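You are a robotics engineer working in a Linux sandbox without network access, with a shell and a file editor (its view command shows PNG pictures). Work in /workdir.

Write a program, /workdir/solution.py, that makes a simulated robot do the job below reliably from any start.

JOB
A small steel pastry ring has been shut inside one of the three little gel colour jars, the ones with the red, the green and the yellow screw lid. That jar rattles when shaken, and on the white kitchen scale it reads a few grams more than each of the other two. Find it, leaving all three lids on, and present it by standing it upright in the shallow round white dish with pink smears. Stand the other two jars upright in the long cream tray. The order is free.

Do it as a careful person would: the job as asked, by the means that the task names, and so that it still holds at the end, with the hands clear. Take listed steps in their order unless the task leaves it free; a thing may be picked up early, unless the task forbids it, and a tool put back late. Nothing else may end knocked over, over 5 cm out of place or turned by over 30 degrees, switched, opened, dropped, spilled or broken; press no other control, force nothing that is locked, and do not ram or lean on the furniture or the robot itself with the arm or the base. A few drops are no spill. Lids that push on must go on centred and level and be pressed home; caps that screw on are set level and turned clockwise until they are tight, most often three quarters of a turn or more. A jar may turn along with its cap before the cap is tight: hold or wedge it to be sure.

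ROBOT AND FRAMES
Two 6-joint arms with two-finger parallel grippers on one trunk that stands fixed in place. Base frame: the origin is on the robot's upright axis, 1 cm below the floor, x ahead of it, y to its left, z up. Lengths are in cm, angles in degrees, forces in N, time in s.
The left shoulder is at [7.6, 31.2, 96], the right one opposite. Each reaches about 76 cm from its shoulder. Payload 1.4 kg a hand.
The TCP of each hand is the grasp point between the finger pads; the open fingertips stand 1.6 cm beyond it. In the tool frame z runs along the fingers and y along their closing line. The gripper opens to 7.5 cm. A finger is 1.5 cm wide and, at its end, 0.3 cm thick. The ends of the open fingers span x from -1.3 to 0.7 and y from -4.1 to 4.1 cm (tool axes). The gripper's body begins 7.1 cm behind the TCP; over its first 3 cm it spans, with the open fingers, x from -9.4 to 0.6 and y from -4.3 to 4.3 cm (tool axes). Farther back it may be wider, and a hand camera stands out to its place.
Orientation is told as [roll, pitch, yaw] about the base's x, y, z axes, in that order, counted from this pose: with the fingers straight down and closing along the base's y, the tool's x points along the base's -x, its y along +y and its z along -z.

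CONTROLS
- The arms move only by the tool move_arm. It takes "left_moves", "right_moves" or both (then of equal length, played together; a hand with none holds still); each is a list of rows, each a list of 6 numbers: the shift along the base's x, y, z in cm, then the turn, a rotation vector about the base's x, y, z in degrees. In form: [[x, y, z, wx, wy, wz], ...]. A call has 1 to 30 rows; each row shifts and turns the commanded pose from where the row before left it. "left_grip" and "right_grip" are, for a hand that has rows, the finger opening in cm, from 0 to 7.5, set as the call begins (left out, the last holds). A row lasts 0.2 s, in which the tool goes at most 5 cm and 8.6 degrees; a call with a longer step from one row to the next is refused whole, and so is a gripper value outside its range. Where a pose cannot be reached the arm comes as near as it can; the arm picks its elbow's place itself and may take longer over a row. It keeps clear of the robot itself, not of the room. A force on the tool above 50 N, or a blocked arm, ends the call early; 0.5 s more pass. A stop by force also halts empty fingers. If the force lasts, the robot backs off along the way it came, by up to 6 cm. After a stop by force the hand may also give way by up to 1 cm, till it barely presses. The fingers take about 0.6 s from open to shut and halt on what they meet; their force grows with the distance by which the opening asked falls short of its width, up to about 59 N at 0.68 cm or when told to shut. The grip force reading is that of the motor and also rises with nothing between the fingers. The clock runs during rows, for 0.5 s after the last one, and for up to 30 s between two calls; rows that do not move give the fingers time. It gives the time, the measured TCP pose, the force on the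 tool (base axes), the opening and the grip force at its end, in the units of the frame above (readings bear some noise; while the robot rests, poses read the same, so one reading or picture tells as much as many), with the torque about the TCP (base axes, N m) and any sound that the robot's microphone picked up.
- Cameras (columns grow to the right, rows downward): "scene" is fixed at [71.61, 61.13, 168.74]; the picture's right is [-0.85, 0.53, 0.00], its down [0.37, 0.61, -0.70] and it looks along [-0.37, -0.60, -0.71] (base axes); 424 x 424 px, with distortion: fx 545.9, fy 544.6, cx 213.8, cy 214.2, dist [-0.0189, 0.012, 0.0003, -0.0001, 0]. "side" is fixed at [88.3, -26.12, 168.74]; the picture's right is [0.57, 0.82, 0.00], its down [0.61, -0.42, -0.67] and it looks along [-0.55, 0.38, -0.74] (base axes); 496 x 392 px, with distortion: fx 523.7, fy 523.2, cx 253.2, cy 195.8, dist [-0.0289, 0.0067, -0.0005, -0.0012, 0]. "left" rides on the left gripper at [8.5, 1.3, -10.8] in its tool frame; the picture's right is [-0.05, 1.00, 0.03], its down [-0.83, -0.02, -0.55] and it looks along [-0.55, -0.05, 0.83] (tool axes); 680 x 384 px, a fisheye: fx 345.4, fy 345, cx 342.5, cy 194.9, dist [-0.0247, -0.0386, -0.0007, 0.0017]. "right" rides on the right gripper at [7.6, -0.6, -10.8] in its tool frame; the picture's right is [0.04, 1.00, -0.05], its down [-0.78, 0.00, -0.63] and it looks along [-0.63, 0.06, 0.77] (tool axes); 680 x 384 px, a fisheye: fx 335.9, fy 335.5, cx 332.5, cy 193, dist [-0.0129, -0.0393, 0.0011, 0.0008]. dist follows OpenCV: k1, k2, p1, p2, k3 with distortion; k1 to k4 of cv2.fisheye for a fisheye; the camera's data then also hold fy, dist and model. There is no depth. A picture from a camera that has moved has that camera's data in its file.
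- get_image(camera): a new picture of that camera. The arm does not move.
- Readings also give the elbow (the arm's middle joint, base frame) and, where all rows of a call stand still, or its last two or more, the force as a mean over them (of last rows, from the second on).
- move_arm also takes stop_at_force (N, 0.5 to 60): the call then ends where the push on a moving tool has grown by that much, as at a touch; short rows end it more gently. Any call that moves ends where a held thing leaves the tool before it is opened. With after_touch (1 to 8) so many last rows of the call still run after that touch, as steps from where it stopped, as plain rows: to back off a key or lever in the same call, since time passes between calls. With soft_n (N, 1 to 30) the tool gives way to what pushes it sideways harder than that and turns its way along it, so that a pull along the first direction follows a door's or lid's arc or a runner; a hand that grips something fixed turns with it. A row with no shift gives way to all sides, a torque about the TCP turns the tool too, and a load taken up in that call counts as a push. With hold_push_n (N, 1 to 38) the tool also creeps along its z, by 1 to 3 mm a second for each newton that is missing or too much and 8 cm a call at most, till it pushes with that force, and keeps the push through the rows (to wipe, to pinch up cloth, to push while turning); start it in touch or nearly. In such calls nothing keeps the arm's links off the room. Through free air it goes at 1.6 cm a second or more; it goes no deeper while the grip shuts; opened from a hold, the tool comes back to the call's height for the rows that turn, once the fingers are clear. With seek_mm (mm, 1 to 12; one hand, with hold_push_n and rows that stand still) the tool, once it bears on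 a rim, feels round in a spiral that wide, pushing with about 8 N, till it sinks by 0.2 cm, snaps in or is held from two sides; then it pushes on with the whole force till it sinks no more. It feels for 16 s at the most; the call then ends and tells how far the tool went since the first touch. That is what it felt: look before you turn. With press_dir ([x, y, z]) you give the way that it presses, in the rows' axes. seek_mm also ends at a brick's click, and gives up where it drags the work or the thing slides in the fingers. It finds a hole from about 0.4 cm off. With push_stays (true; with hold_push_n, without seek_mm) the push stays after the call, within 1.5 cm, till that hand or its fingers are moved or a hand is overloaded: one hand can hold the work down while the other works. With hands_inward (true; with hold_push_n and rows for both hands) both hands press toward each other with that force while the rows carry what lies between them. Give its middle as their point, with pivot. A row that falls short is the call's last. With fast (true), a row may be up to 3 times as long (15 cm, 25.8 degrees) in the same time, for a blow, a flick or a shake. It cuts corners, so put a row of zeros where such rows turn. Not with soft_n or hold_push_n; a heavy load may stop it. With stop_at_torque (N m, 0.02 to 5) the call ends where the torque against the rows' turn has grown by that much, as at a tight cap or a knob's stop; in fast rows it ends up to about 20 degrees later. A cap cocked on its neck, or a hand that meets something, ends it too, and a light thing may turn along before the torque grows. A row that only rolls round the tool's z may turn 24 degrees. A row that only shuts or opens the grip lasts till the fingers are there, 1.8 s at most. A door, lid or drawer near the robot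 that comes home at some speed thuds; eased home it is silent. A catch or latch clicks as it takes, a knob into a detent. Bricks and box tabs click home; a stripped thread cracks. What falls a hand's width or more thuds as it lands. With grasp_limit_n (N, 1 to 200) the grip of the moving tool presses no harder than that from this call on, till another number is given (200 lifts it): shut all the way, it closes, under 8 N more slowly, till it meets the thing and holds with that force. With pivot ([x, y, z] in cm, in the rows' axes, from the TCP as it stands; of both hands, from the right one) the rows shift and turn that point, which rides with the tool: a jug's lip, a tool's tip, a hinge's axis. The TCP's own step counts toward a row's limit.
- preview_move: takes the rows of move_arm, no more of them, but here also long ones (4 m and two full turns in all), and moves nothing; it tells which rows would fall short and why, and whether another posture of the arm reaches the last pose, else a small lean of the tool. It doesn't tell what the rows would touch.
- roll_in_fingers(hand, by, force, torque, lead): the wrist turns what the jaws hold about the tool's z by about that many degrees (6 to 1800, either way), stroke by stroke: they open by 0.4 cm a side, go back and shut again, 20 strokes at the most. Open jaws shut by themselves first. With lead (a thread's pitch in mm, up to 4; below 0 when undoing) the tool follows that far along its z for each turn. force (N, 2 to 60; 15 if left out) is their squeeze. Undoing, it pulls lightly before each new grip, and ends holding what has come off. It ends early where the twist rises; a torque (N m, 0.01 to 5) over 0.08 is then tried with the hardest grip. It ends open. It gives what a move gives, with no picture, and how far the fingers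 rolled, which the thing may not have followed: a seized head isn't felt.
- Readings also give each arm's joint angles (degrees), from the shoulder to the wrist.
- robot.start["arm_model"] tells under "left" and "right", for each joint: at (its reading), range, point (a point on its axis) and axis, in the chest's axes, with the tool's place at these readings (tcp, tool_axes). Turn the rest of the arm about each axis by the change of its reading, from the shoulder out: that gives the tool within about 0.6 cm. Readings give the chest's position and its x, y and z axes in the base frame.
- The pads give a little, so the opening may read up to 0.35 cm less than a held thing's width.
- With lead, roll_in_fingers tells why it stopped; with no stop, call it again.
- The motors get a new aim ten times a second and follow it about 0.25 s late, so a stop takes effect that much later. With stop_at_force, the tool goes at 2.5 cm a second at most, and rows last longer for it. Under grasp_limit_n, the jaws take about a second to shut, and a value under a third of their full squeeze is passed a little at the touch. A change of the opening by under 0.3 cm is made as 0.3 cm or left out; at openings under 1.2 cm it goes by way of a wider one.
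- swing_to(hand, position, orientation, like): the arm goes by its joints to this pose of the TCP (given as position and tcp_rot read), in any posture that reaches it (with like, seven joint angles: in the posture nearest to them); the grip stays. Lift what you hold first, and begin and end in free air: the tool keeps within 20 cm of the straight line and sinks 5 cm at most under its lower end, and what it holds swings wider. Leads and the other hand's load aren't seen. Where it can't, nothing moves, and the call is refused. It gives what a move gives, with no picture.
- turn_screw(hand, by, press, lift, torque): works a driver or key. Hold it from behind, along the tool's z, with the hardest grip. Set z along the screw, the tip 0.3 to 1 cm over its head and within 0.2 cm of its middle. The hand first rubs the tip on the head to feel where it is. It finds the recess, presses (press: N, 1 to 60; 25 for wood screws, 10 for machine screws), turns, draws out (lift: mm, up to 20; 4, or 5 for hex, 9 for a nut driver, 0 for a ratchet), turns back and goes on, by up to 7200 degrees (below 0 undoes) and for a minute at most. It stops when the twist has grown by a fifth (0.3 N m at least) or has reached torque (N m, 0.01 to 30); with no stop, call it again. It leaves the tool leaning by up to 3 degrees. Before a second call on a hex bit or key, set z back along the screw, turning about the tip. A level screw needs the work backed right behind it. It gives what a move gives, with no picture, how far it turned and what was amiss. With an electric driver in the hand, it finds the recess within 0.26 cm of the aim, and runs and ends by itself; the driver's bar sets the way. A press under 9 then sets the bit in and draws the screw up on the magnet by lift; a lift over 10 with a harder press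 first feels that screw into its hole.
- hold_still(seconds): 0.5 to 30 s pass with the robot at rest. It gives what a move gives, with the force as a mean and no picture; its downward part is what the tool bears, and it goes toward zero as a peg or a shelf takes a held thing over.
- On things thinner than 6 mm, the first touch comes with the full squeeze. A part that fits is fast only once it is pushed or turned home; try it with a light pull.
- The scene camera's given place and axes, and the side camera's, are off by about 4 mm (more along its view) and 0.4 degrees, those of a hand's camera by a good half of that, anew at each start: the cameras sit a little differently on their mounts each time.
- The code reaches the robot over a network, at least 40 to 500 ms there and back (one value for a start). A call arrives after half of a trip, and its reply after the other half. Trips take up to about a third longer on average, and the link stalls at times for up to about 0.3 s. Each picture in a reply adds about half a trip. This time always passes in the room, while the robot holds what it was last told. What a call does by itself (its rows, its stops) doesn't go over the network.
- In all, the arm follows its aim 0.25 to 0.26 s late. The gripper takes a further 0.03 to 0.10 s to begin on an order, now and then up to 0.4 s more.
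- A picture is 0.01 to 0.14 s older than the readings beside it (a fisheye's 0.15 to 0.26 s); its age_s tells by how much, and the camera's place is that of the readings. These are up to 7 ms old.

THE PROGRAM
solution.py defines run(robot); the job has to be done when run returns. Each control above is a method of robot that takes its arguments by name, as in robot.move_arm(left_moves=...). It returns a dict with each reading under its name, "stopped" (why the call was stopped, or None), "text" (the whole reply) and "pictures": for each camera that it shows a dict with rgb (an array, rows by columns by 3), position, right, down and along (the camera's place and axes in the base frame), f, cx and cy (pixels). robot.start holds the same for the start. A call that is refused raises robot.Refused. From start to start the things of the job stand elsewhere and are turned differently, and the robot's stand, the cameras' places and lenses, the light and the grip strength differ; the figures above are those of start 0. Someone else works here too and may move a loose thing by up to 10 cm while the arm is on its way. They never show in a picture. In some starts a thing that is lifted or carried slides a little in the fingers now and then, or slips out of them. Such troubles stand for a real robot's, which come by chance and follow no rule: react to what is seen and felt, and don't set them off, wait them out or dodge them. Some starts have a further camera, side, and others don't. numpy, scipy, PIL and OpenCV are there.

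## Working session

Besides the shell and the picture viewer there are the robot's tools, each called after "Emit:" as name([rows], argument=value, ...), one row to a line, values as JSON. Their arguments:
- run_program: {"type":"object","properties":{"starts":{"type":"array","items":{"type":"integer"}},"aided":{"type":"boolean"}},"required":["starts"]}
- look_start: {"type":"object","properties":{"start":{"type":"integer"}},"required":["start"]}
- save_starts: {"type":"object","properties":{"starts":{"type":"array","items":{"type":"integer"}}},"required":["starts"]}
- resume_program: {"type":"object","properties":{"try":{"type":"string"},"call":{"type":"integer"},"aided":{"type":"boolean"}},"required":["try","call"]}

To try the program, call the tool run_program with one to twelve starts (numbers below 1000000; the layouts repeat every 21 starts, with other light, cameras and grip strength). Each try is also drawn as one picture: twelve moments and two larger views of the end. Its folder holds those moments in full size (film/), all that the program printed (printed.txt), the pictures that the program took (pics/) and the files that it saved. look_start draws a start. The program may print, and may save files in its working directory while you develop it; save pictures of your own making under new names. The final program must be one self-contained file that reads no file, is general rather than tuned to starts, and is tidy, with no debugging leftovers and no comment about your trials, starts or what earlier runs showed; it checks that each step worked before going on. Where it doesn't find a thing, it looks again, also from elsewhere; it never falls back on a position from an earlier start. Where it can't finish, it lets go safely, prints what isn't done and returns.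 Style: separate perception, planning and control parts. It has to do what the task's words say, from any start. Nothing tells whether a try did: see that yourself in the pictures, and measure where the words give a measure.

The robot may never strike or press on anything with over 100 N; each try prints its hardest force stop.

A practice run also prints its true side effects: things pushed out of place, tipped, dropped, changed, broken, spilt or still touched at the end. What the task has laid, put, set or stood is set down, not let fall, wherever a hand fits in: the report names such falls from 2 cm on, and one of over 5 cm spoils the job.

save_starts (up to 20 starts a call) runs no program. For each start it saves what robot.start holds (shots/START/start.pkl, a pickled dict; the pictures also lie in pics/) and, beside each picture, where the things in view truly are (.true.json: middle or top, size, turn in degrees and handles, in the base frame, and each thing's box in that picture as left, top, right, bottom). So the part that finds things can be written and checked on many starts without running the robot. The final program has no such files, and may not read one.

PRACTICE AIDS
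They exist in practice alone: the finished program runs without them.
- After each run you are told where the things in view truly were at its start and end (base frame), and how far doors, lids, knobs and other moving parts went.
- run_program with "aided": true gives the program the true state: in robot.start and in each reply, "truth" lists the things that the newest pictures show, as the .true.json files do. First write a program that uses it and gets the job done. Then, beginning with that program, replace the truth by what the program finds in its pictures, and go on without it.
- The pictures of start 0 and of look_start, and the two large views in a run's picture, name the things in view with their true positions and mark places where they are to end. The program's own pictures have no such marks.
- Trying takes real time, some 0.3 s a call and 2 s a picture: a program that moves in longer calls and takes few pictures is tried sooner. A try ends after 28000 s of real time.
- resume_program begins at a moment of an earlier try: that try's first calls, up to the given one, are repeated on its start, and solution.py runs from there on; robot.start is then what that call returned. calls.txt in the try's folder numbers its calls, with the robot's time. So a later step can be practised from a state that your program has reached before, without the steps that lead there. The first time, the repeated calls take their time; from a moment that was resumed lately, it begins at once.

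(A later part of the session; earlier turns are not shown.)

Emit:
run_program(starts=[21,22,23,25,26,28,29,30,31,32,33,34], aided=true)

```text
start 21: the program ran to its end; ended at 273 s after 288 calls; force stops 0; side effects: none; picture: runs/014_start21/film.png
truly, at the start (base frame, cm): gel color jar middle [53.8, 20.4, 93.1], turned -72.0 degrees; pot tray top [38.5, 18.3, 91.3], turned 111.0 degrees; gel color jar middle [56.6, -3.1, 93.1], turned -100.0 degrees; gel color jar middle [56.2, 8.4, 93.1], turned -71.0 degrees; mixing dish middle [42.9, -0.6, 91.7], turned -155.0 degrees; kitchen scale tare button middle [42.7, -21.0, 92.9], slid to -0.0 (shut 0.0, open 0.2); kitchen scale middle [52.7, -19.4, 91.9], turned -114.0 degrees; teaspoon middle [53.8, -36.7, 91.7], turned -41.0 degrees; pot tray middle [38.5, 18.3, 91.7], turned 111.0 degrees; top supply cabinet drawer middle [61.1, -13.9, 78.1], slid to 0.0 (shut 0.0, open 47.5); jar lid middle [56.6, -3.1, 95.0], turned -100.0 degrees; jar lid middle [53.8, 20.4, 95.0], turned -72.0 degrees; second supply cabinet drawer middle [61.1, -13.9, 63.9], slid to 0.0 (shut 0.0, open 47.5)
truly, at the end (base frame, cm): gel color jar middle [36.2, 22.2, 93.5], turned -64.0 degrees; pot tray top [38.5, 18.3, 91.3], turned 111.0 degrees; gel color jar middle [39.6, 14.0, 93.5], turned -76.0 degrees; gel color jar middle [42.2, -0.9, 93.5], turned -70.0 degrees; mixing dish middle [42.9, -0.6, 91.7], turned -155.0 degrees; jar lid middle [36.2, 22.2, 95.4], turned -64.0 degrees; pot tray middle [38.5, 18.3, 91.7], turned 111.0 degrees; kitchen scale tare button middle [42.7, -21.0, 92.9], slid to -0.0 (shut 0.0, open 0.2); jar lid middle [39.6, 14.0, 95.4], turned -76.0 degrees; teaspoon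 middle [53.8, -36.7, 91.7], turned -41.0 degrees; kitchen scale middle [52.7, -19.4, 91.9], turned -114.0 degrees; jar lid middle [42.2, -0.9, 95.4], turned -70.0 degrees
truly, parts that move: kitchen scale tare button slides from 0 (shut) to 2 (open) mm: -0 at the start, -0 to -0 on the way, -0 at the end; top supply cabinet drawer slides from 0 (shut) to 475 (open) mm: 0 at the start, 0 to 0 on the way, 0 at the end; second supply cabinet drawer slides from 0 (shut) to 475 (open) mm: 0 at the start, 0 to 0 on the way, 0 at the end; right island cupboard door turns from 0 (shut) to 108 (open) degrees: 0 at the start, 0 to 0 on the way, 0 at the end

start 22: the program ran to its end; ended at 304 s after 313 calls; force stops 0; side effects: none; picture: runs/014_start22/film.png
truly, at the start (base frame, cm): gel color jar middle [51.0, 7.8, 92.4], turned -103.0 degrees; pot tray top [40.4, 18.7, 90.6], turned -174.0 degrees; gel color jar middle [52.5, -1.6, 92.4], turned -80.0 degrees; gel color jar middle [51.6, -8.8, 92.4], turned -92.0 degrees; mixing dish middle [41.9, -3.0, 91.0], turned 74.0 degrees; pot tray middle [40.4, 18.7, 91.0], turned -174.0 degrees; kitchen scale tare button middle [42.4, -39.9, 92.2], slid to -0.0 (shut 0.0, open 0.2); teaspoon middle [46.4, -47.9, 91.0], turned 29.0 degrees; kitchen scale middle [46.9, -30.7, 91.2], turned -58.0 degrees; jar lid middle [51.0, 7.8, 94.3], turned -103.0 degrees; jar lid middle [52.5, -1.6, 94.3], turned -80.0 degrees; jar lid middle [51.6, -8.8, 94.3], turned -92.0 degrees
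truly, at the end (base frame, cm): gel color jar middle [44.9, 19.2, 92.8], turned -79.0 degrees; pot tray top [40.4, 18.7, 90.6], turned -174.0 degrees; gel color jar middle [36.0, 18.6, 92.8], turned -54.0 degrees; gel color jar middle [41.8, -3.1, 92.8], turned -78.0 degrees; mixing dish middle [41.9, -3.0, 91.0], turned 74.0 degrees; jar lid middle [36.0, 18.6, 94.7], turned -54.0 degrees; kitchen scale tare button middle [42.4, -39.9, 92.2], slid to -0.0 (shut 0.0, open 0.2); jar lid middle [44.9, 19.2, 94.7], turned -79.0 degrees; kitchen scale middle [46.9, -30.7, 91.2], turned -58.0 degrees; pot tray middle [40.4, 18.7, 91.0], turned -174.0 degrees; teaspoon middle [46.4, -47.9, 91.0], turned 29.0 degrees; jar lid middle [41.8, -3.1, 94.7], turned -78.0 degrees
truly, parts that move: kitchen scale tare button slides from 0 (shut) to 2 (open) mm: -0 at the start, -0 to -0 on the way, -0 at the end; top supply cabinet drawer slides from 0 (shut) to 475 (open) mm: 0 at the start, 0 to 0 on the way, 0 at the end; second supply cabinet drawer slides from 0 (shut) to 475 (open) mm: 0 at the start, 0 to 0 on the way, 0 at the end; right island cupboard door turns from 0 (shut) to 108 (open) degrees: 0 at the start, 0 to 0 on the way, 0 at the end

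start 23: the program ran to its end; ended at 664 s after 573 calls; force stops 0; side effects: none; picture: runs/014_start23/film.png
truly, at the start (base frame, cm): gel color jar middle [53.5, 5.4, 91.2], turned -105.0 degrees; pot tray top [41.3, 6.4, 89.4], turned -85.0 degrees; gel color jar middle [52.0, -3.2, 91.2], turned -84.0 degrees; gel color jar middle [53.7, -10.1, 91.2], turned -68.0 degrees; mixing dish middle [38.6, -13.0, 89.9], turned 110.0 degrees; kitchen scale tare button middle [43.3, -39.5, 91.1], slid to -0.0 (shut 0.0, open 0.2); kitchen scale middle [51.0, -32.8, 90.0], turned -82.0 degrees; top supply cabinet drawer middle [57.9, -25.4, 76.3], slid to 0.0 (shut 0.0, open 47.5); jar lid middle [53.7, -10.1, 93.1], turned -68.0 degrees; teaspoon middle [54.2, -52.9, 89.9], turned 7.0 degrees; jar lid middle [52.0, -3.2, 93.1], turned -84.0 degrees; pot tray middle [41.3, 6.4, 89.8], turned -85.0 degrees; second supply cabinet drawer middle [57.9, -25.4, 62.1], slid to 0.0 (shut 0.0, open 47.5); wide brush middle [73.9, -20.9, 89.8], turned 91.0 degrees; jar lid middle [53.5, 5.4, 93.1], turned -105.0 degrees
truly, at the end (base frame, cm): gel color jar middle [53.5, 5.4, 91.2], turned -105.0 degrees; pot tray top [41.3, 6.4, 89.4], turned -85.0 degrees; gel color jar middle [52.0, -3.2, 91.2], turned -84.0 degrees; gel color jar middle [41.6, -30.3, 93.0], turned -90.0 degrees; mixing dish middle [38.6, -13.0, 89.9], turned 110.0 degrees; jar lid middle [41.6, -30.3, 94.9], turned -90.0 degrees; kitchen scale tare button middle [43.3, -39.5, 91.1], slid to -0.0 (shut 0.0, open 0.2); kitchen scale middle [51.0, -32.8, 90.0], turned -82.0 degrees; pot tray middle [41.3, 6.4, 89.8], turned -85.0 degrees; teaspoon middle [54.2, -52.9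, 89.9], turned 7.0 degrees; jar lid middle [53.5, 5.4, 93.1], turned -105.0 degrees
truly, parts that move: kitchen scale tare button slides from 0 (shut) to 2 (open) mm: -0 at the start, -0 to -0 on the way, -0 at the end; top supply cabinet drawer slides from 0 (shut) to 475 (open) mm: 0 at the start, 0 to 0 on the way, 0 at the end; second supply cabinet drawer slides from 0 (shut) to 475 (open) mm: 0 at the start, 0 to 0 on the way, 0 at the end

start 25: the program ran to its end; ended at 356 s after 251 calls; force stops 0; side effects: none; picture: runs/014_start25/film.png
truly, at the start (base frame, cm): gel color jar middle [57.8, 5.8, 91.4], turned -73.0 degrees; pot tray top [45.6, 6.6, 89.6], turned 73.0 degrees; gel color jar middle [57.9, -1.1, 91.4], turned -93.0 degrees; gel color jar middle [56.3, -9.8, 91.4], turned -99.0 degrees; mixing dish middle [44.2, -11.5, 90.0], turned 172.0 degrees; kitchen scale middle [52.1, -34.5, 90.2], turned -104.0 degrees; pot tray middle [45.6, 6.6, 90.0], turned 73.0 degrees; jar lid middle [56.3, -9.8, 93.3], turned -99.0 degrees; top supply cabinet drawer middle [61.2, -25.3, 76.4], slid to 0.0 (shut 0.0, open 47.5); teaspoon middle [51.7, -52.9, 90.0], turned -18.0 degrees; jar lid middle [57.8, 5.8, 93.3], turned -73.0 degrees; bag of sugar middle [52.4, 37.3, 57.7], turned -105.0 degrees; jar lid middle [57.9, -1.1, 93.3], turned -93.0 degrees; second supply cabinet drawer middle [61.2, -25.3, 62.2], slid to 0.0 (shut 0.0, open 47.5); right island cupboard door middle [40.7, 18.0, 49.9], turned to 0.0 degrees (shut 0.0, open 108.0); left island cupboard door middle [40.3, 46.9, 49.9], turned to 0.0 degrees (shut 0.0, open 108.0)
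truly, at the end (base frame, cm): gel color jar middle [57.8, 5.8, 91.4], turned -73.0 degrees; pot tray top [45.6, 6.6, 89.6], turned 73.0 degrees; gel color jar middle [53.0, -34.2, 93.2], turned -128.0 degrees; gel color jar middle [44.2, 2.4, 91.8], turned -80.0 degrees; mixing dish middle [44.2, -11.5, 90.0], turned 172.0 degrees; kitchen scale tare button middle [42.4, -37.7, 91.2], slid to -0.0 (shut 0.0, open 0.2); jar lid middle [53.0, -34.2, 95.1], turned -128.0 degrees; kitchen scale middle [52.1, -34.5, 90.2], turned -104.0 degrees; teaspoon middle [51.7, -52.9, 90.0], turned -18.0 degrees; pot tray middle [45.6, 6.6, 90.0], turned 73.0 degrees; jar lid middle [44.2, 2.4, 93.7], turned -80.0 degrees
truly, parts that move: top supply cabinet drawer slides from 0 (shut) to 475 (open) mm: 0 at the start, 0 to 0 on the way, 0 at the end; second supply cabinet drawer slides from 0 (shut) to 475 (open) mm: 0 at the start, 0 to 0 on the way, 0 at the end; right island cupboard door turns from 0 (shut) to 108 (open) degrees: 0 at the start, 0 to 0 on the way, 0 at the end; left island cupboard door turns from 0 (shut) to 108 (open) degrees: 0 at the start, 0 to 0 on the way, 0 at the end; kitchen scale tare button slides from 0 (shut) to 2 (open) mm: -0 at the start, -0 to -0 on the way, -0 at the end

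start 26: the program ran to its end; ended at 306 s after 301 calls; force stops 0; side effects: none; picture: runs/014_start26/film.png
truly, at the start (base frame, cm): gel color jar middle [56.3, -1.6, 92.3], turned -78.0 degrees; pot tray top [43.4, 17.6, 90.5], turned -86.0 degrees; gel color jar middle [54.8, 7.0, 92.3], turned -103.0 degrees; gel color jar middle [57.0, 15.2, 92.3], turned -81.0 degrees; mixing dish middle [46.3, 0.2, 90.9], turned 14.0 degrees; pot tray middle [43.4, 17.6, 90.9], turned -86.0 degrees; kitchen scale middle [50.9, -23.7, 91.1], turned -86.0 degrees; jar lid middle [57.0, 15.2, 94.2], turned -81.0 degrees; jar lid middle [54.8, 7.0, 94.2], turned -103.0 degrees; teaspoon middle [57.2, -44.1, 90.9], turned 11.0 degrees; top supply cabinet drawer middle [61.7, -15.8, 77.3], slid to 0.0 (shut 0.0, open 47.5); jar lid middle [56.3, -1.6, 94.2], turned -78.0 degrees; right island cupboard door middle [38.5, 26.1, 50.8], turned to 0.0 degrees (shut 0.0, open 108.0); second supply cabinet drawer middle [61.7, -15.8, 63.1], slid to 0.0 (shut 0.0, open 47.5)
truly, at the end (base frame, cm): gel color jar middle [43.6, 13.1, 92.7], turned -59.0 degrees; pot tray top [43.4, 17.6, 90.5], turned -86.0 degrees; gel color jar middle [43.1, 22.3, 92.7], turned -85.0 degrees; gel color jar middle [46.0, -0.1, 92.7], turned -110.0 degrees; mixing dish middle [46.4, 0.3, 90.9], turned 14.0 degrees; kitchen scale tare button middle [42.7, -29.8, 92.1], slid to -0.0 (shut 0.0, open 0.2); jar lid middle [43.1, 22.3, 94.6], turned -85.0 degrees; pot tray middle [43.4, 17.6, 90.9], turned -86.0 degrees; jar lid middle [43.6, 13.1, 94.6], turned -59.0 degrees; kitchen scale middle [50.9, -23.7, 91.1], turned -86.0 degrees; teaspoon middle [57.2, -44.1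, 90.9], turned 11.0 degrees; jar lid middle [46.0, -0.1, 94.6], turned -110.0 degrees
truly, parts that move: top supply cabinet drawer slides from 0 (shut) to 475 (open) mm: 0 at the start, 0 to 0 on the way, 0 at the end; right island cupboard door turns from 0 (shut) to 108 (open) degrees: 0 at the start, 0 to 0 on the way, 0 at the end; second supply cabinet drawer slides from 0 (shut) to 475 (open) mm: 0 at the start, 0 to 0 on the way, 0 at the end; kitchen scale tare button slides from 0 (shut) to 2 (open) mm: -0 at the start, -0 to -0 on the way, -0 at the end

start 28: the program ran to its end; ended at 545 s after 450 calls; force stops 0; side effects: gel red tipped; picture: runs/014_start28/film.png
truly, at the start (base frame, cm): gel color jar middle [59.0, 15.5, 91.2], turned -92.0 degrees; pot tray top [47.7, 14.9, 89.4], turned -89.0 degrees; gel color jar middle [61.6, -7.6, 91.2], turned -106.0 degrees; gel color jar middle [61.2, 3.9, 91.2], turned -76.0 degrees; mixing dish middle [44.3, -3.6, 89.9], turned -2.0 degrees; kitchen scale tare button middle [53.2, -32.0, 91.1], slid to -0.0 (shut 0.0, open 0.2); pot tray middle [47.7, 14.9, 89.8], turned -89.0 degrees; kitchen scale middle [60.1, -24.4, 90.0], turned -75.0 degrees; jar lid middle [59.0, 15.5, 93.1], turned -92.0 degrees; teaspoon middle [60.2, -46.7, 89.9], turned -1.0 degrees; top supply cabinet drawer middle [64.8, -18.7, 76.3], slid to 0.0 (shut 0.0, open 47.5); jar lid middle [61.6, -7.6, 93.1], turned -106.0 degrees; jar lid middle [61.2, 3.9, 93.1], turned -76.0 degrees; right island cupboard door middle [43.0, 23.9, 49.7], turned to 0.0 degrees (shut 0.0, open 108.0); second supply cabinet drawer middle [64.8, -18.7, 62.1], slid to 0.0 (shut 0.0, open 47.5)
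truly, at the end (base frame, cm): gel color jar middle [54.8, -8.8, 90.8], turned 175.0 degrees; pot tray top [47.7, 14.9, 89.4], turned -89.0 degrees; gel color jar middle [47.5, 10.3, 91.6], turned -83.0 degrees; gel color jar middle [43.8, -3.7, 91.6], turned -85.0 degrees; mixing dish middle [44.3, -3.6, 89.9], turned -2.0 degrees; kitchen scale tare button middle [53.2, -32.0, 91.1], slid to -0.0 (shut 0.0, open 0.2); pot tray middle [47.7, 14.9, 89.8], turned -89.0 degrees; jar lid middle [47.5, 10.3, 93.5], turned -83.0 degrees; jar lid middle [43.8, -3.7, 93.5], turned -85.0 degrees; kitchen scale middle [60.1, -24.4, 90.0], turned -75.0 degrees; jar lid middle [55.0, -10.7, 90.7], turned 175.0 degrees; teaspoon middle [60.2, -46.7, 89.9], turned -1.0 degrees
truly, parts that move: kitchen scale tare button slides from 0 (shut) to 2 (open) mm: -0 at the start, -0 to -0 on the way, -0 at the end; top supply cabinet drawer slides from 0 (shut) to 475 (open) mm: 0 at the start, 0 to 0 on the way, 0 at the end; right island cupboard door turns from 0 (shut) to 108 (open) degrees: 0 at the start, 0 to 0 on the way, 0 at the end; second supply cabinet drawer slides from 0 (shut) to 475 (open) mm: 0 at the start, 0 to 0 on the way, 0 at the end

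start 29: the program ran to its end; ended at 316 s after 308 calls; force stops 0; side effects: none; picture: runs/014_start29/film.png
truly, at the start (base frame, cm): gel color jar middle [50.9, -4.1, 93.1], turned -91.0 degrees; pot tray top [40.1, 7.6, 91.3], turned -94.0 degrees; gel color jar middle [52.1, 7.7, 93.1], turned -98.0 degrees; gel color jar middle [50.2, -12.1, 93.1], turned -78.0 degrees; mixing dish middle [40.2, -11.9, 91.7], turned 68.0 degrees; kitchen scale tare button middle [33.0, -37.7, 92.9], slid to -0.0 (shut 0.0, open 0.2); teaspoon middle [40.2, -52.5, 91.7], turned 1.0 degrees; kitchen scale middle [42.4, -33.9, 91.9], turned -101.0 degrees; pot tray middle [40.1, 7.6, 91.7], turned -94.0 degrees; jar lid middle [52.1, 7.7, 95.0], turned -98.0 degrees; jar lid middle [50.9, -4.1, 95.0], turned -91.0 degrees; jar lid middle [50.2, -12.1, 95.0], turned -78.0 degrees; top supply cabinet drawer middle [54.5, -26.3, 78.1], slid to 0.0 (shut 0.0, open 47.5)
truly, at the end (base frame, cm): gel color jar middle [39.6, 3.0, 93.5], turned -77.0 degrees; pot tray top [40.1, 7.6, 91.3], turned -94.0 degrees; gel color jar middle [40.5, 12.3, 93.5], turned -87.0 degrees; gel color jar middle [39.9, -12.0, 93.5], turned -74.0 degrees; mixing dish middle [40.4, -11.8, 91.7], turned 68.0 degrees; kitchen scale tare button middle [33.0, -37.7, 92.9], slid to -0.0 (shut 0.0, open 0.2); kitchen scale middle [42.4, -33.9, 91.9], turned -101.0 degrees; jar lid middle [40.5, 12.3, 95.4], turned -87.0 degrees; jar lid middle [39.9, -12.0, 95.4], turned -74.0 degrees; teaspoon middle [40.2, -52.5, 91.7], turned 1.0 degrees; pot tray middle [40.1, 7.6, 91.7], turned -94.0 degrees; jar lid middle [39.6, 3.0, 95.4], turned -77.0 degrees; top supply cabinet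 drawer middle [54.5, -26.3, 78.1], slid to 0.0 (shut 0.0, open 47.5)
truly, parts that move: kitchen scale tare button slides from 0 (shut) to 2 (open) mm: -0 at the start, -0 to -0 on the way, -0 at the end; top supply cabinet drawer slides from 0 (shut) to 475 (open) mm: 0 at the start, 0 to 0 on the way, 0 at the end; second supply cabinet drawer slides from 0 (shut) to 475 (open) mm: 0 at the start, 0 to 0 on the way, 0 at the end; wooden turntable turns from 0 (shut) to 360 (open) degrees: -0 at the start, -0 to -0 on the way, -0 at the end; right island cupboard door turns from 0 (shut) to 108 (open) degrees: 0 at the start, 0 to 0 on the way, 0 at the end

start 30: the program ran to its end; ended at 269 s after 262 calls; force stops 0; side effects: none; picture: runs/014_start30/film.png
truly, at the start (base frame, cm): gel color jar middle [51.3, -19.8, 91.4], turned -96.0 degrees; pot tray top [40.4, 9.9, 89.6], turned 97.0 degrees; gel color jar middle [53.7, 0.1, 91.4], turned -107.0 degrees; gel color jar middle [54.7, -10.3, 91.4], turned -113.0 degrees; mixing dish middle [41.7, -13.1, 90.1], turned 101.0 degrees; kitchen scale tare button middle [34.5, -37.8, 91.3], slid to -0.0 (shut 0.0, open 0.2); teaspoon middle [42.4, -51.2, 90.1], turned 31.0 degrees; pot tray middle [40.4, 9.9, 90.0], turned 97.0 degrees; kitchen scale middle [43.6, -33.3, 90.2], turned -96.0 degrees; jar lid middle [53.7, 0.1, 93.3], turned -107.0 degrees; jar lid middle [51.3, -19.8, 93.3], turned -96.0 degrees; top supply cabinet drawer middle [55.4, -31.7, 76.5], slid to 0.0 (shut 0.0, open 47.5)
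truly, at the end (base frame, cm): gel color jar middle [40.2, 3.5, 91.8], turned -64.0 degrees; pot tray top [40.4, 9.9, 89.6], turned 97.0 degrees; gel color jar middle [39.5, 12.9, 91.8], turned -87.0 degrees; gel color jar middle [41.2, -13.2, 91.8], turned -100.0 degrees; mixing dish middle [41.9, -13.0, 90.1], turned 101.0 degrees; kitchen scale tare button middle [34.5, -37.8, 91.3], slid to -0.0 (shut 0.0, open 0.2); kitchen scale middle [43.6, -33.3, 90.2], turned -96.0 degrees; teaspoon middle [42.4, -51.2, 90.1], turned 31.0 degrees; jar lid middle [39.5, 12.9, 93.7], turned -87.0 degrees; jar lid middle [41.2, -13.2, 93.7], turned -100.0 degrees; pot tray middle [40.4, 9.9, 90.0], turned 97.0 degrees; jar lid middle [40.2, 3.5, 93.7], turned -64.0 degrees
truly, parts that move: kitchen scale tare button slides from 0 (shut) to 2 (open) mm: -0 at the start, -0 to -0 on the way, -0 at the end; top supply cabinet drawer slides from 0 (shut) to 475 (open) mm: 0 at the start, 0 to 0 on the way, 0 at the end; second supply cabinet drawer slides from 0 (shut) to 475 (open) mm: 0 at the start, 0 to 0 on the way, 0 at the end; right island cupboard door turns from 0 (shut) to 108 (open) degrees: 0 at the start, 0 to 0 on the way, 0 at the end

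start 31: the program ran to its end; ended at 488 s after 320 calls; force stops 0; side effects: none; picture: runs/014_start31/film.png
truly, at the start (base frame, cm): gel color jar middle [58.5, 10.6, 91.1], turned -77.0 degrees; pot tray top [46.8, 15.7, 89.3], turned -86.0 degrees; gel color jar middle [57.0, -13.1, 91.1], turned -86.0 degrees; gel color jar middle [57.5, -0.7, 91.1], turned -96.0 degrees; mixing dish middle [47.2, -4.8, 89.7], turned 51.0 degrees; kitchen scale tare button middle [44.2, -32.0, 90.9], slid to -0.0 (shut 0.0, open 0.2); pot tray middle [46.8, 15.7, 89.7], turned -86.0 degrees; kitchen scale middle [54.1, -29.5, 89.9], turned -109.0 degrees; jar lid middle [57.0, -13.1, 93.0], turned -86.0 degrees; teaspoon middle [56.1, -48.5, 89.7], turned 8.0 degrees; top supply cabinet drawer middle [61.5, -24.8, 76.1], slid to 0.0 (shut 0.0, open 47.5); jar lid middle [58.5, 10.6, 93.0], turned -77.0 degrees; jar lid middle [57.5, -0.7, 93.0], turned -96.0 degrees; second supply cabinet drawer middle [61.5, -24.8, 62.0], slid to 0.0 (shut 0.0, open 47.5); bag of sugar middle [56.4, 33.6, 57.5], turned -99.0 degrees; right island cupboard door middle [42.8, 19.3, 49.6], turned to 0.0 degrees (shut 0.0, open 108.0)
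truly, at the end (base frame, cm): gel color jar middle [46.5, 20.5, 91.5], turned -52.0 degrees; pot tray top [46.8, 15.7, 89.3], turned -86.0 degrees; gel color jar middle [46.9, 11.3, 91.5], turned -60.0 degrees; gel color jar middle [46.7, -5.0, 91.5], turned -95.0 degrees; mixing dish middle [47.2, -4.8, 89.7], turned 51.0 degrees; kitchen scale tare button middle [44.2, -32.0, 90.9], slid to -0.0 (shut 0.0, open 0.2); jar lid middle [46.5, 20.5, 93.4], turned -52.0 degrees; kitchen scale middle [54.1, -29.5, 89.9], turned -109.0 degrees; pot tray middle [46.8, 15.7, 89.7], turned -86.0 degrees; jar lid middle [46.9, 11.3, 93.4], turned -60.0 degrees; jar lid middle [46.7, -5.0, 93.4], turned -95.0 degrees; teaspoon middle [56.1, -48.5, 89.7], turned 8.0 degrees
truly, parts that move: kitchen scale tare button slides from 0 (shut) to 2 (open) mm: -0 at the start, -0 to -0 on the way, -0 at the end; top supply cabinet drawer slides from 0 (shut) to 475 (open) mm: 0 at the start, 0 to 0 on the way, 0 at the end; second supply cabinet drawer slides from 0 (shut) to 475 (open) mm: 0 at the start, 0 to 0 on the way, 0 at the end; right island cupboard door turns from 0 (shut) to 108 (open) degrees: 0 at the start, 0 to 0 on the way, 0 at the end; wooden turntable turns from 0 (shut) to 360 (open) degrees: -0 at the start, -0 to -0 on the way, -0 at the end

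start 32: the program ran to its end; ended at 354 s after 260 calls; force stops 0; side effects: none; picture: runs/014_start32/film.png
truly, at the start (base frame, cm): gel color jar middle [57.7, -7.5, 92.7], turned -109.0 degrees; pot tray top [47.5, 14.6, 90.9], turned 80.0 degrees; gel color jar middle [57.5, 16.9, 92.7], turned -79.0 degrees; gel color jar middle [56.2, 3.7, 92.7], turned -106.0 degrees; mixing dish middle [46.0, -3.4, 91.3], turned -111.0 degrees; kitchen scale tare button middle [42.8, -30.6, 92.5], slid to -0.0 (shut 0.0, open 0.2); kitchen scale middle [50.9, -24.4, 91.5], turned -85.0 degrees; pot tray middle [47.5, 14.6, 91.3], turned 80.0 degrees; teaspoon middle [51.0, -43.8, 91.3], turned 25.0 degrees; jar lid middle [57.5, 16.9, 94.6], turned -79.0 degrees; top supply cabinet drawer middle [60.7, -18.0, 77.7], slid to 0.0 (shut 0.0, open 47.5); jar lid middle [57.7, -7.5, 94.6], turned -109.0 degrees; jar lid middle [56.2, 3.7, 94.6], turned -106.0 degrees; right island cupboard door middle [42.8, 26.5, 51.2], turned to 0.0 degrees (shut 0.0, open 108.0); second supply cabinet drawer middle [60.7, -18.0, 63.5], slid to 0.0 (shut 0.0, open 47.5); wide brush middle [75.2, -14.4, 91.2], turned 112.0 degrees
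truly, at the end (base frame, cm): gel color jar middle [46.7, 10.4, 93.1], turned -88.0 degrees; pot tray top [47.5, 14.6, 90.9], turned 80.0 degrees; gel color jar middle [48.1, 17.6, 93.1], turned -39.0 degrees; gel color jar middle [46.4, -4.6, 93.1], turned -106.0 degrees; mixing dish middle [46.0, -3.4, 91.3], turned -111.0 degrees; kitchen scale tare button middle [42.8, -30.6, 92.5], slid to -0.0 (shut 0.0, open 0.2); jar lid middle [48.1, 17.6, 95.0], turned -39.0 degrees; kitchen scale middle [50.9, -24.4, 91.5], turned -85.0 degrees; teaspoon middle [51.0, -43.8, 91.3], turned 25.0 degrees; pot tray middle [47.5, 14.6, 91.3], turned 80.0 degrees; jar lid middle [46.7, 10.4, 95.0], turned -88.0 degrees; jar lid middle [46.4, -4.6, 95.0], turned -106.0 degrees
truly, parts that move: kitchen scale tare button slides from 0 (shut) to 2 (open) mm: -0 at the start, -0 to -0 on the way, -0 at the end; top supply cabinet drawer slides from 0 (shut) to 475 (open) mm: 0 at the start, 0 to 0 on the way, 0 at the end; right island cupboard door turns from 0 (shut) to 108 (open) degrees: 0 at the start, 0 to 0 on the way, 0 at the end; second supply cabinet drawer slides from 0 (shut) to 475 (open) mm: 0 at the start, 0 to 0 on the way, 0 at the end

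start 33: the program ran to its end; ended at 316 s after 297 calls; force stops 0; side effects: none; picture: runs/014_start33/film.png
truly, at the start (base frame, cm): gel color jar middle [60.4, 10.8, 91.3], turned -84.0 degrees; pot tray top [45.1, 24.7, 89.5], turned -78.0 degrees; gel color jar middle [60.3, 20.0, 91.3], turned -78.0 degrees; gel color jar middle [61.5, 2.6, 91.3], turned -85.0 degrees; mixing dish middle [44.6, 2.7, 89.9], turned 113.0 degrees; kitchen scale tare button middle [47.5, -21.6, 91.1], slid to -0.0 (shut 0.0, open 0.2); pot tray middle [45.1, 24.7, 89.9], turned -78.0 degrees; teaspoon middle [53.4, -34.9, 89.9], turned -52.0 degrees; kitchen scale middle [56.2, -16.1, 90.1], turned -90.0 degrees; jar lid middle [60.3, 20.0, 93.2], turned -78.0 degrees; top supply cabinet drawer middle [65.6, -10.5, 76.3], slid to 0.0 (shut 0.0, open 47.5); jar lid middle [60.4, 10.8, 93.2], turned -84.0 degrees; jar lid middle [61.5, 2.6, 93.2], turned -85.0 degrees; right island cupboard door middle [40.8, 30.5, 49.8], turned to 0.0 degrees (shut 0.0, open 108.0); second supply cabinet drawer middle [65.6, -10.5, 62.1], slid to 0.0 (shut 0.0, open 47.5); wide brush middle [79.5, -5.2, 89.8], turned 91.0 degrees
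truly, at the end (base frame, cm): gel color jar middle [44.0, 28.9, 91.7], turned -64.0 degrees; pot tray top [45.1, 24.7, 89.5], turned -78.0 degrees; gel color jar middle [46.0, 21.6, 91.7], turned -81.0 degrees; gel color jar middle [44.1, 3.1, 91.7], turned -91.0 degrees; mixing dish middle [44.6, 2.7, 89.9], turned 113.0 degrees; jar lid middle [44.0, 28.9, 93.6], turned -64.0 degrees; jar lid middle [46.0, 21.6, 93.6], turned -81.0 degrees; pot tray middle [45.1, 24.7, 89.9], turned -78.0 degrees; kitchen scale tare button middle [47.5, -21.6, 91.1], slid to -0.0 (shut 0.0, open 0.2); teaspoon middle [53.4, -34.9, 89.9], turned -52.0 degrees; kitchen scale middle [56.2, -16.1, 90.1], turned -90.0 degrees; jar lid middle [44.1, 3.1, 93.6], turned -91.0 degrees
truly, parts that move: kitchen scale tare button slides from 0 (shut) to 2 (open) mm: -0 at the start, -0 to -0 on the way, -0 at the end; top supply cabinet drawer slides from 0 (shut) to 475 (open) mm: 0 at the start, 0 to 0 on the way, 0 at the end; right island cupboard door turns from 0 (shut) to 108 (open) degrees: 0 at the start, 0 to 0 on the way, 0 at the end; second supply cabinet drawer slides from 0 (shut) to 475 (open) mm: 0 at the start, 0 to 0 on the way, 0 at the end

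start 34: the program ran to its end; ended at 460 s after 423 calls; force stops 0; side effects: gel yellow tipped; picture: runs/014_start34/film.png
truly, at the start (base frame, cm): gel color jar middle [54.5, 14.8, 91.2], turned -75.0 degrees; pot tray top [39.7, 12.4, 89.4], turned 73.0 degrees; gel color jar middle [53.3, 2.0, 91.2], turned -78.0 degrees; gel color jar middle [56.0, -5.8, 91.2], turned -86.0 degrees; mixing dish middle [41.4, -8.3, 89.8], turned -173.0 degrees; kitchen scale tare button middle [48.6, -36.1, 91.0], slid to -0.0 (shut 0.0, open 0.2); kitchen scale middle [55.3, -28.4, 90.0], turned -73.0 degrees; teaspoon middle [56.6, -46.5, 89.8], turned -20.0 degrees; top supply cabinet drawer middle [60.9, -19.7, 76.2], slid to 0.0 (shut 0.0, open 47.5); jar lid middle [56.0, -5.8, 93.1], turned -86.0 degrees; jar lid middle [53.3, 2.0, 93.1], turned -78.0 degrees; pot tray middle [39.7, 12.4, 89.8], turned 73.0 degrees; second supply cabinet drawer middle [60.9, -19.7, 62.0], slid to 0.0 (shut 0.0, open 47.5)
truly, at the end (base frame, cm): gel color jar middle [54.5, 14.8, 91.2], turned -75.0 degrees; pot tray top [39.7, 12.4, 89.4], turned 73.0 degrees; gel color jar middle [56.8, -12.4, 90.8], turned -111.0 degrees; gel color jar middle [38.0, 8.3, 91.6], turned -60.0 degrees; mixing dish middle [41.4, -8.3, 89.8], turned -173.0 degrees; kitchen scale tare button middle [48.6, -36.1, 91.0], slid to -0.0 (shut 0.0, open 0.2); jar lid middle [38.0, 8.3, 93.5], turned -60.0 degrees; pot tray middle [39.7, 12.4, 89.8], turned 73.0 degrees; kitchen scale middle [55.3, -28.4, 90.0], turned -73.0 degrees; teaspoon middle [56.6, -46.5, 89.8], turned -20.0 degrees; jar lid middle [54.5, 14.8, 93.1], turned -75.0 degrees
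truly, parts that move: kitchen scale tare button slides from 0 (shut) to 2 (open) mm: -0 at the start, -0 to -0 on the way, -0 at the end; top supply cabinet drawer slides from 0 (shut) to 475 (open) mm: 0 at the start, 0 to 0 on the way, 0 at the end; second supply cabinet drawer slides from 0 (shut) to 475 (open) mm: 0 at the start, 0 to 0 on the way, 0 at the end
```

```bash
cd /workdir/dev; cat summ.sh; sh summ.sh 014 | head -200
```

```text
for d in /workdir/runs/$1_*; do echo "== $(basename $d) $(head -1 $d/out.txt | tr -d "'[],") | $(grep weighs $d/out.txt | awk '{printf "%s %s ",$2,$5}') moves $(grep -c touch $d/out.txt) | $(tail -1 $d/out.txt)"; grep -E '!|Setback|Not done|aim None|aimflat False|touch False|Error|moved \[.[a-z]' $d/out.txt | cut -c1-230 | head -${2:-14}; done
== 014_start21 cams scene right left side | yellow 47 green 53 red 47  moves 6 | real time 473 calls 289
== 014_start22 cams scene right left | green 52 yellow 45 red 44  moves 7 | real time 561 calls 314
== 014_start23 cams scene right left |  moves 1 | real time 865 calls 574
   #34 watch unseen [] moved ['scale'] dz -0.2 common [-0.4  0.2] rel [ 0.  23.1  0.   0.2  0.2  8.4] tilts [] bare 82
   #39 watch unseen [] moved ['scale'] dz -0.2 common [-0.4  0.2] rel [ 0.  24.4  0.   0.2  0.2  1.6] tilts [] bare 82
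   #44 watch unseen [] moved ['scale'] dz -0.2 common [-0.4  0.2] rel [ 0.  22.   0.   0.2  0.2 10. ] tilts [] bare 82
   #49 watch unseen [] moved ['scale'] dz -0.2 common [-0.4  0.2] rel [ 0.  24.   0.   0.2  0.2  1.1] tilts [] bare 82
Setback: the scale's display can't be read.
Setback: the scale's display can't be read.
Setback: the scale's display can't be read.
Setback: the scale's display can't be read.
Setback: the scale's display can't be read.
Setback: the scale's display can't be read.
Setback: the scale's display can't be read.
Setback: the scale's display can't be read.
Setback: the scale's display can't be read.
Setback: the scale's display can't be read.
== 014_start25 cams scene right left | green 52 yellow 46  moves 3 | real time 589 calls 252
   #143 watch unseen ['scale'] moved ['yellow'] dz 0.7 common [ 0.2 -0. ] rel [0.1 0.  8.8 0.  0.4 0. ] tilts [] bare 101
Setback: moved meanwhile: yellow.
   #150 watch unseen ['scale'] moved ['yellow'] dz 0.7 common [ 0.2 -0.1] rel [0.1 0.  8.6 0.  0.2 0.1] tilts [] bare 100
Setback: moved meanwhile: yellow.
   #157 watch unseen ['scale'] moved ['yellow'] dz 0.7 common [ 0.2 -0. ] rel [0.1 0.  8.7 0.  0.3 0. ] tilts [] bare 98
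Setback: moved meanwhile: yellow.
   #164 watch unseen ['scale'] moved ['yellow'] dz 0.7 common [ 0.2 -0. ] rel [0.1 0.  9.2 0.  0.1 0.1] tilts [] bare 98
Setback: moved meanwhile: yellow.
   #171 watch unseen ['scale'] moved ['yellow'] dz 0.8 common [ 0.2 -0. ] rel [0.1 0.  9.  0.  0.3 0. ] tilts [] bare 101
Setback: moved meanwhile: yellow.
   #178 watch unseen ['scale'] moved ['yellow'] dz 0.7 common [0.2 0. ] rel [0.1 0.  9.3 0.  0.2 0.1] tilts [] bare 100
Setback: moved meanwhile: yellow.
   #185 watch unseen ['scale'] moved ['yellow'] dz 0.7 common [ 0.2 -0. ] rel [0.1 0.  9.  0.  0.2 0. ] tilts [] bare 100
Setback: moved meanwhile: yellow.
== 014_start26 cams scene right left | red 47 yellow 47 green 53  moves 7 | real time 529 calls 302
   #199 watch unseen [] moved ['tray'] dz -0.4 common [-0.5 -0.4] rel [0.1 0.3 0.1 0.  8.2 0. ] tilts [] bare 70
   #208 watch unseen [] moved ['tray'] dz -0.4 common [-0.5 -0.3] rel [ 0.  26.6  0.   0.1  0.   0.1] tilts [] bare 70
== 014_start28 cams scene right left side | yellow 47 green 53  moves 5 | real time 825 calls 451
  !JAR red [53.6, -0.5, 95.3] [54.6, -5.6, 92.1] 23 shift_jar/bring_over 292.8 [27.04, 35.87, 111.22] [54.44, -3.92, 97.54]
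Setback: the jar slipped out of the fingers.
  !JAR red [54.6, -5.6, 92.1] [54.8, -8.8, 90.8] 94 g/look_over_counter/withdraw 294.1 [27.04, 35.87, 111.22] [54.45, -3.92, 97.51]
   #261 aim None [ 0.2 -0.5 -1.3]
   #263 aim None [ 0.2 -0.5 -1.3]
Setback: the red jar is not where it was.
   #274 aim None [ 0.2 -0.5 -1.3]
   #276 aim None [ 0.2 -0.5 -1.3]
Setback: the red jar is not where it was.
   #287 aim None [ 0.2 -0.5 -1.3]
   #289 aim None [ 0.2 -0.5 -1.3]
Setback: the red jar is not where it was.
   #300 aim None [ 0.2 -0.5 -1.3]
   #302 aim None [ 0.2 -0.5 -1.3]
== 014_start29 cams scene right left | green 51 red 44 yellow 45  moves 7 | real time 546 calls 309
   #34 watch unseen [] moved ['scale'] dz 0.1 common [ 0.1 -0.2] rel [ 0.  22.4  0.1  0.1  0.   3.8] tilts [] bare 60
   #39 watch unseen [] moved ['scale'] dz 0.1 common [ 0.1 -0.2] rel [ 0.  24.6  0.1  0.1  0.   0.1] tilts [] bare 60
== 014_start30 cams scene right left | red 44 green 50 yellow 46  moves 6 | real time 452 calls 263
== 014_start31 cams scene right left side | yellow 46 green 53 red 45  moves 6 | real time 707 calls 321
  !TEXT 38.8 shift_jar/pick ['stopped in row 5 (right hand): the held thing left the tool; the commanded pose is now the measured one']
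Setback: the right arm stopped short (stopped in row 5 (right hand): the held thing left the tool; the commanded pose is now the measured one).
== 014_start32 cams scene right left | red 46 green 51 yellow 47  moves 6 | real time 544 calls 261
  !JAR green [45.6, -3.4, 93.1] [46.4, -4.6, 93.1] 0 shift_jar/set_down 220.1 [27.15, 36.17, 110.69] [46.27, -2.18, 95.12]
  !JAR yellow [47.0, -20.7, 94.5] [46.6, -21.0, 94.5] 0 shift_jar/set_down 279.9 [48.01, -20.9, 96.12] [27.21, -35.48, 111.11]
== 014_start33 cams scene right left | green 51 red 46 yellow 47  moves 7 | real time 552 calls 298
  !JAR red [44.0, 28.9, 92.2] [44.0, 28.9, 91.7] 0 shift_jar/set_down 217.4 [44.17, 28.98, 95.25] [27.17, -36.3, 110.76]
== 014_start34 cams scene right left | green 53  moves 2 | real time 784 calls 424
Setback: the jar slipped out of the fingers.
  !JAR yellow [54.1, -11.5, 95.5] [57.5, -12.7, 91.2] 78 g/look_over_counter/withdraw 110.3 [26.84, 36.13, 110.62] [54.75, -11.99, 97.21]
  !JAR yellow [57.5, -12.7, 91.2] [56.8, -12.4, 90.8] 94 g/look_over_counter/withdraw 111.3 [26.84, 36.13, 110.62] [53.22, -12.54, 99.3]
   #124 aim None [-0.6  0.6 -0.4]
   #126 aim None [-0.6  0.6 -0.4]
Setback: the yellow jar is not where it was.
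   #141 aim None [-0.6  0.6 -0.4]
   #143 aim None [-0.6  0.6 -0.4]
Setback: the yellow jar is not where it was.
Setback: not found: yellow.
   #178 aim None [-0.6  0.6 -0.4]
   #180 aim None [-0.6  0.6 -0.4]
Setback: the yellow jar is not where it was.
   #195 aim None [-0.6  0.6 -0.4]
```

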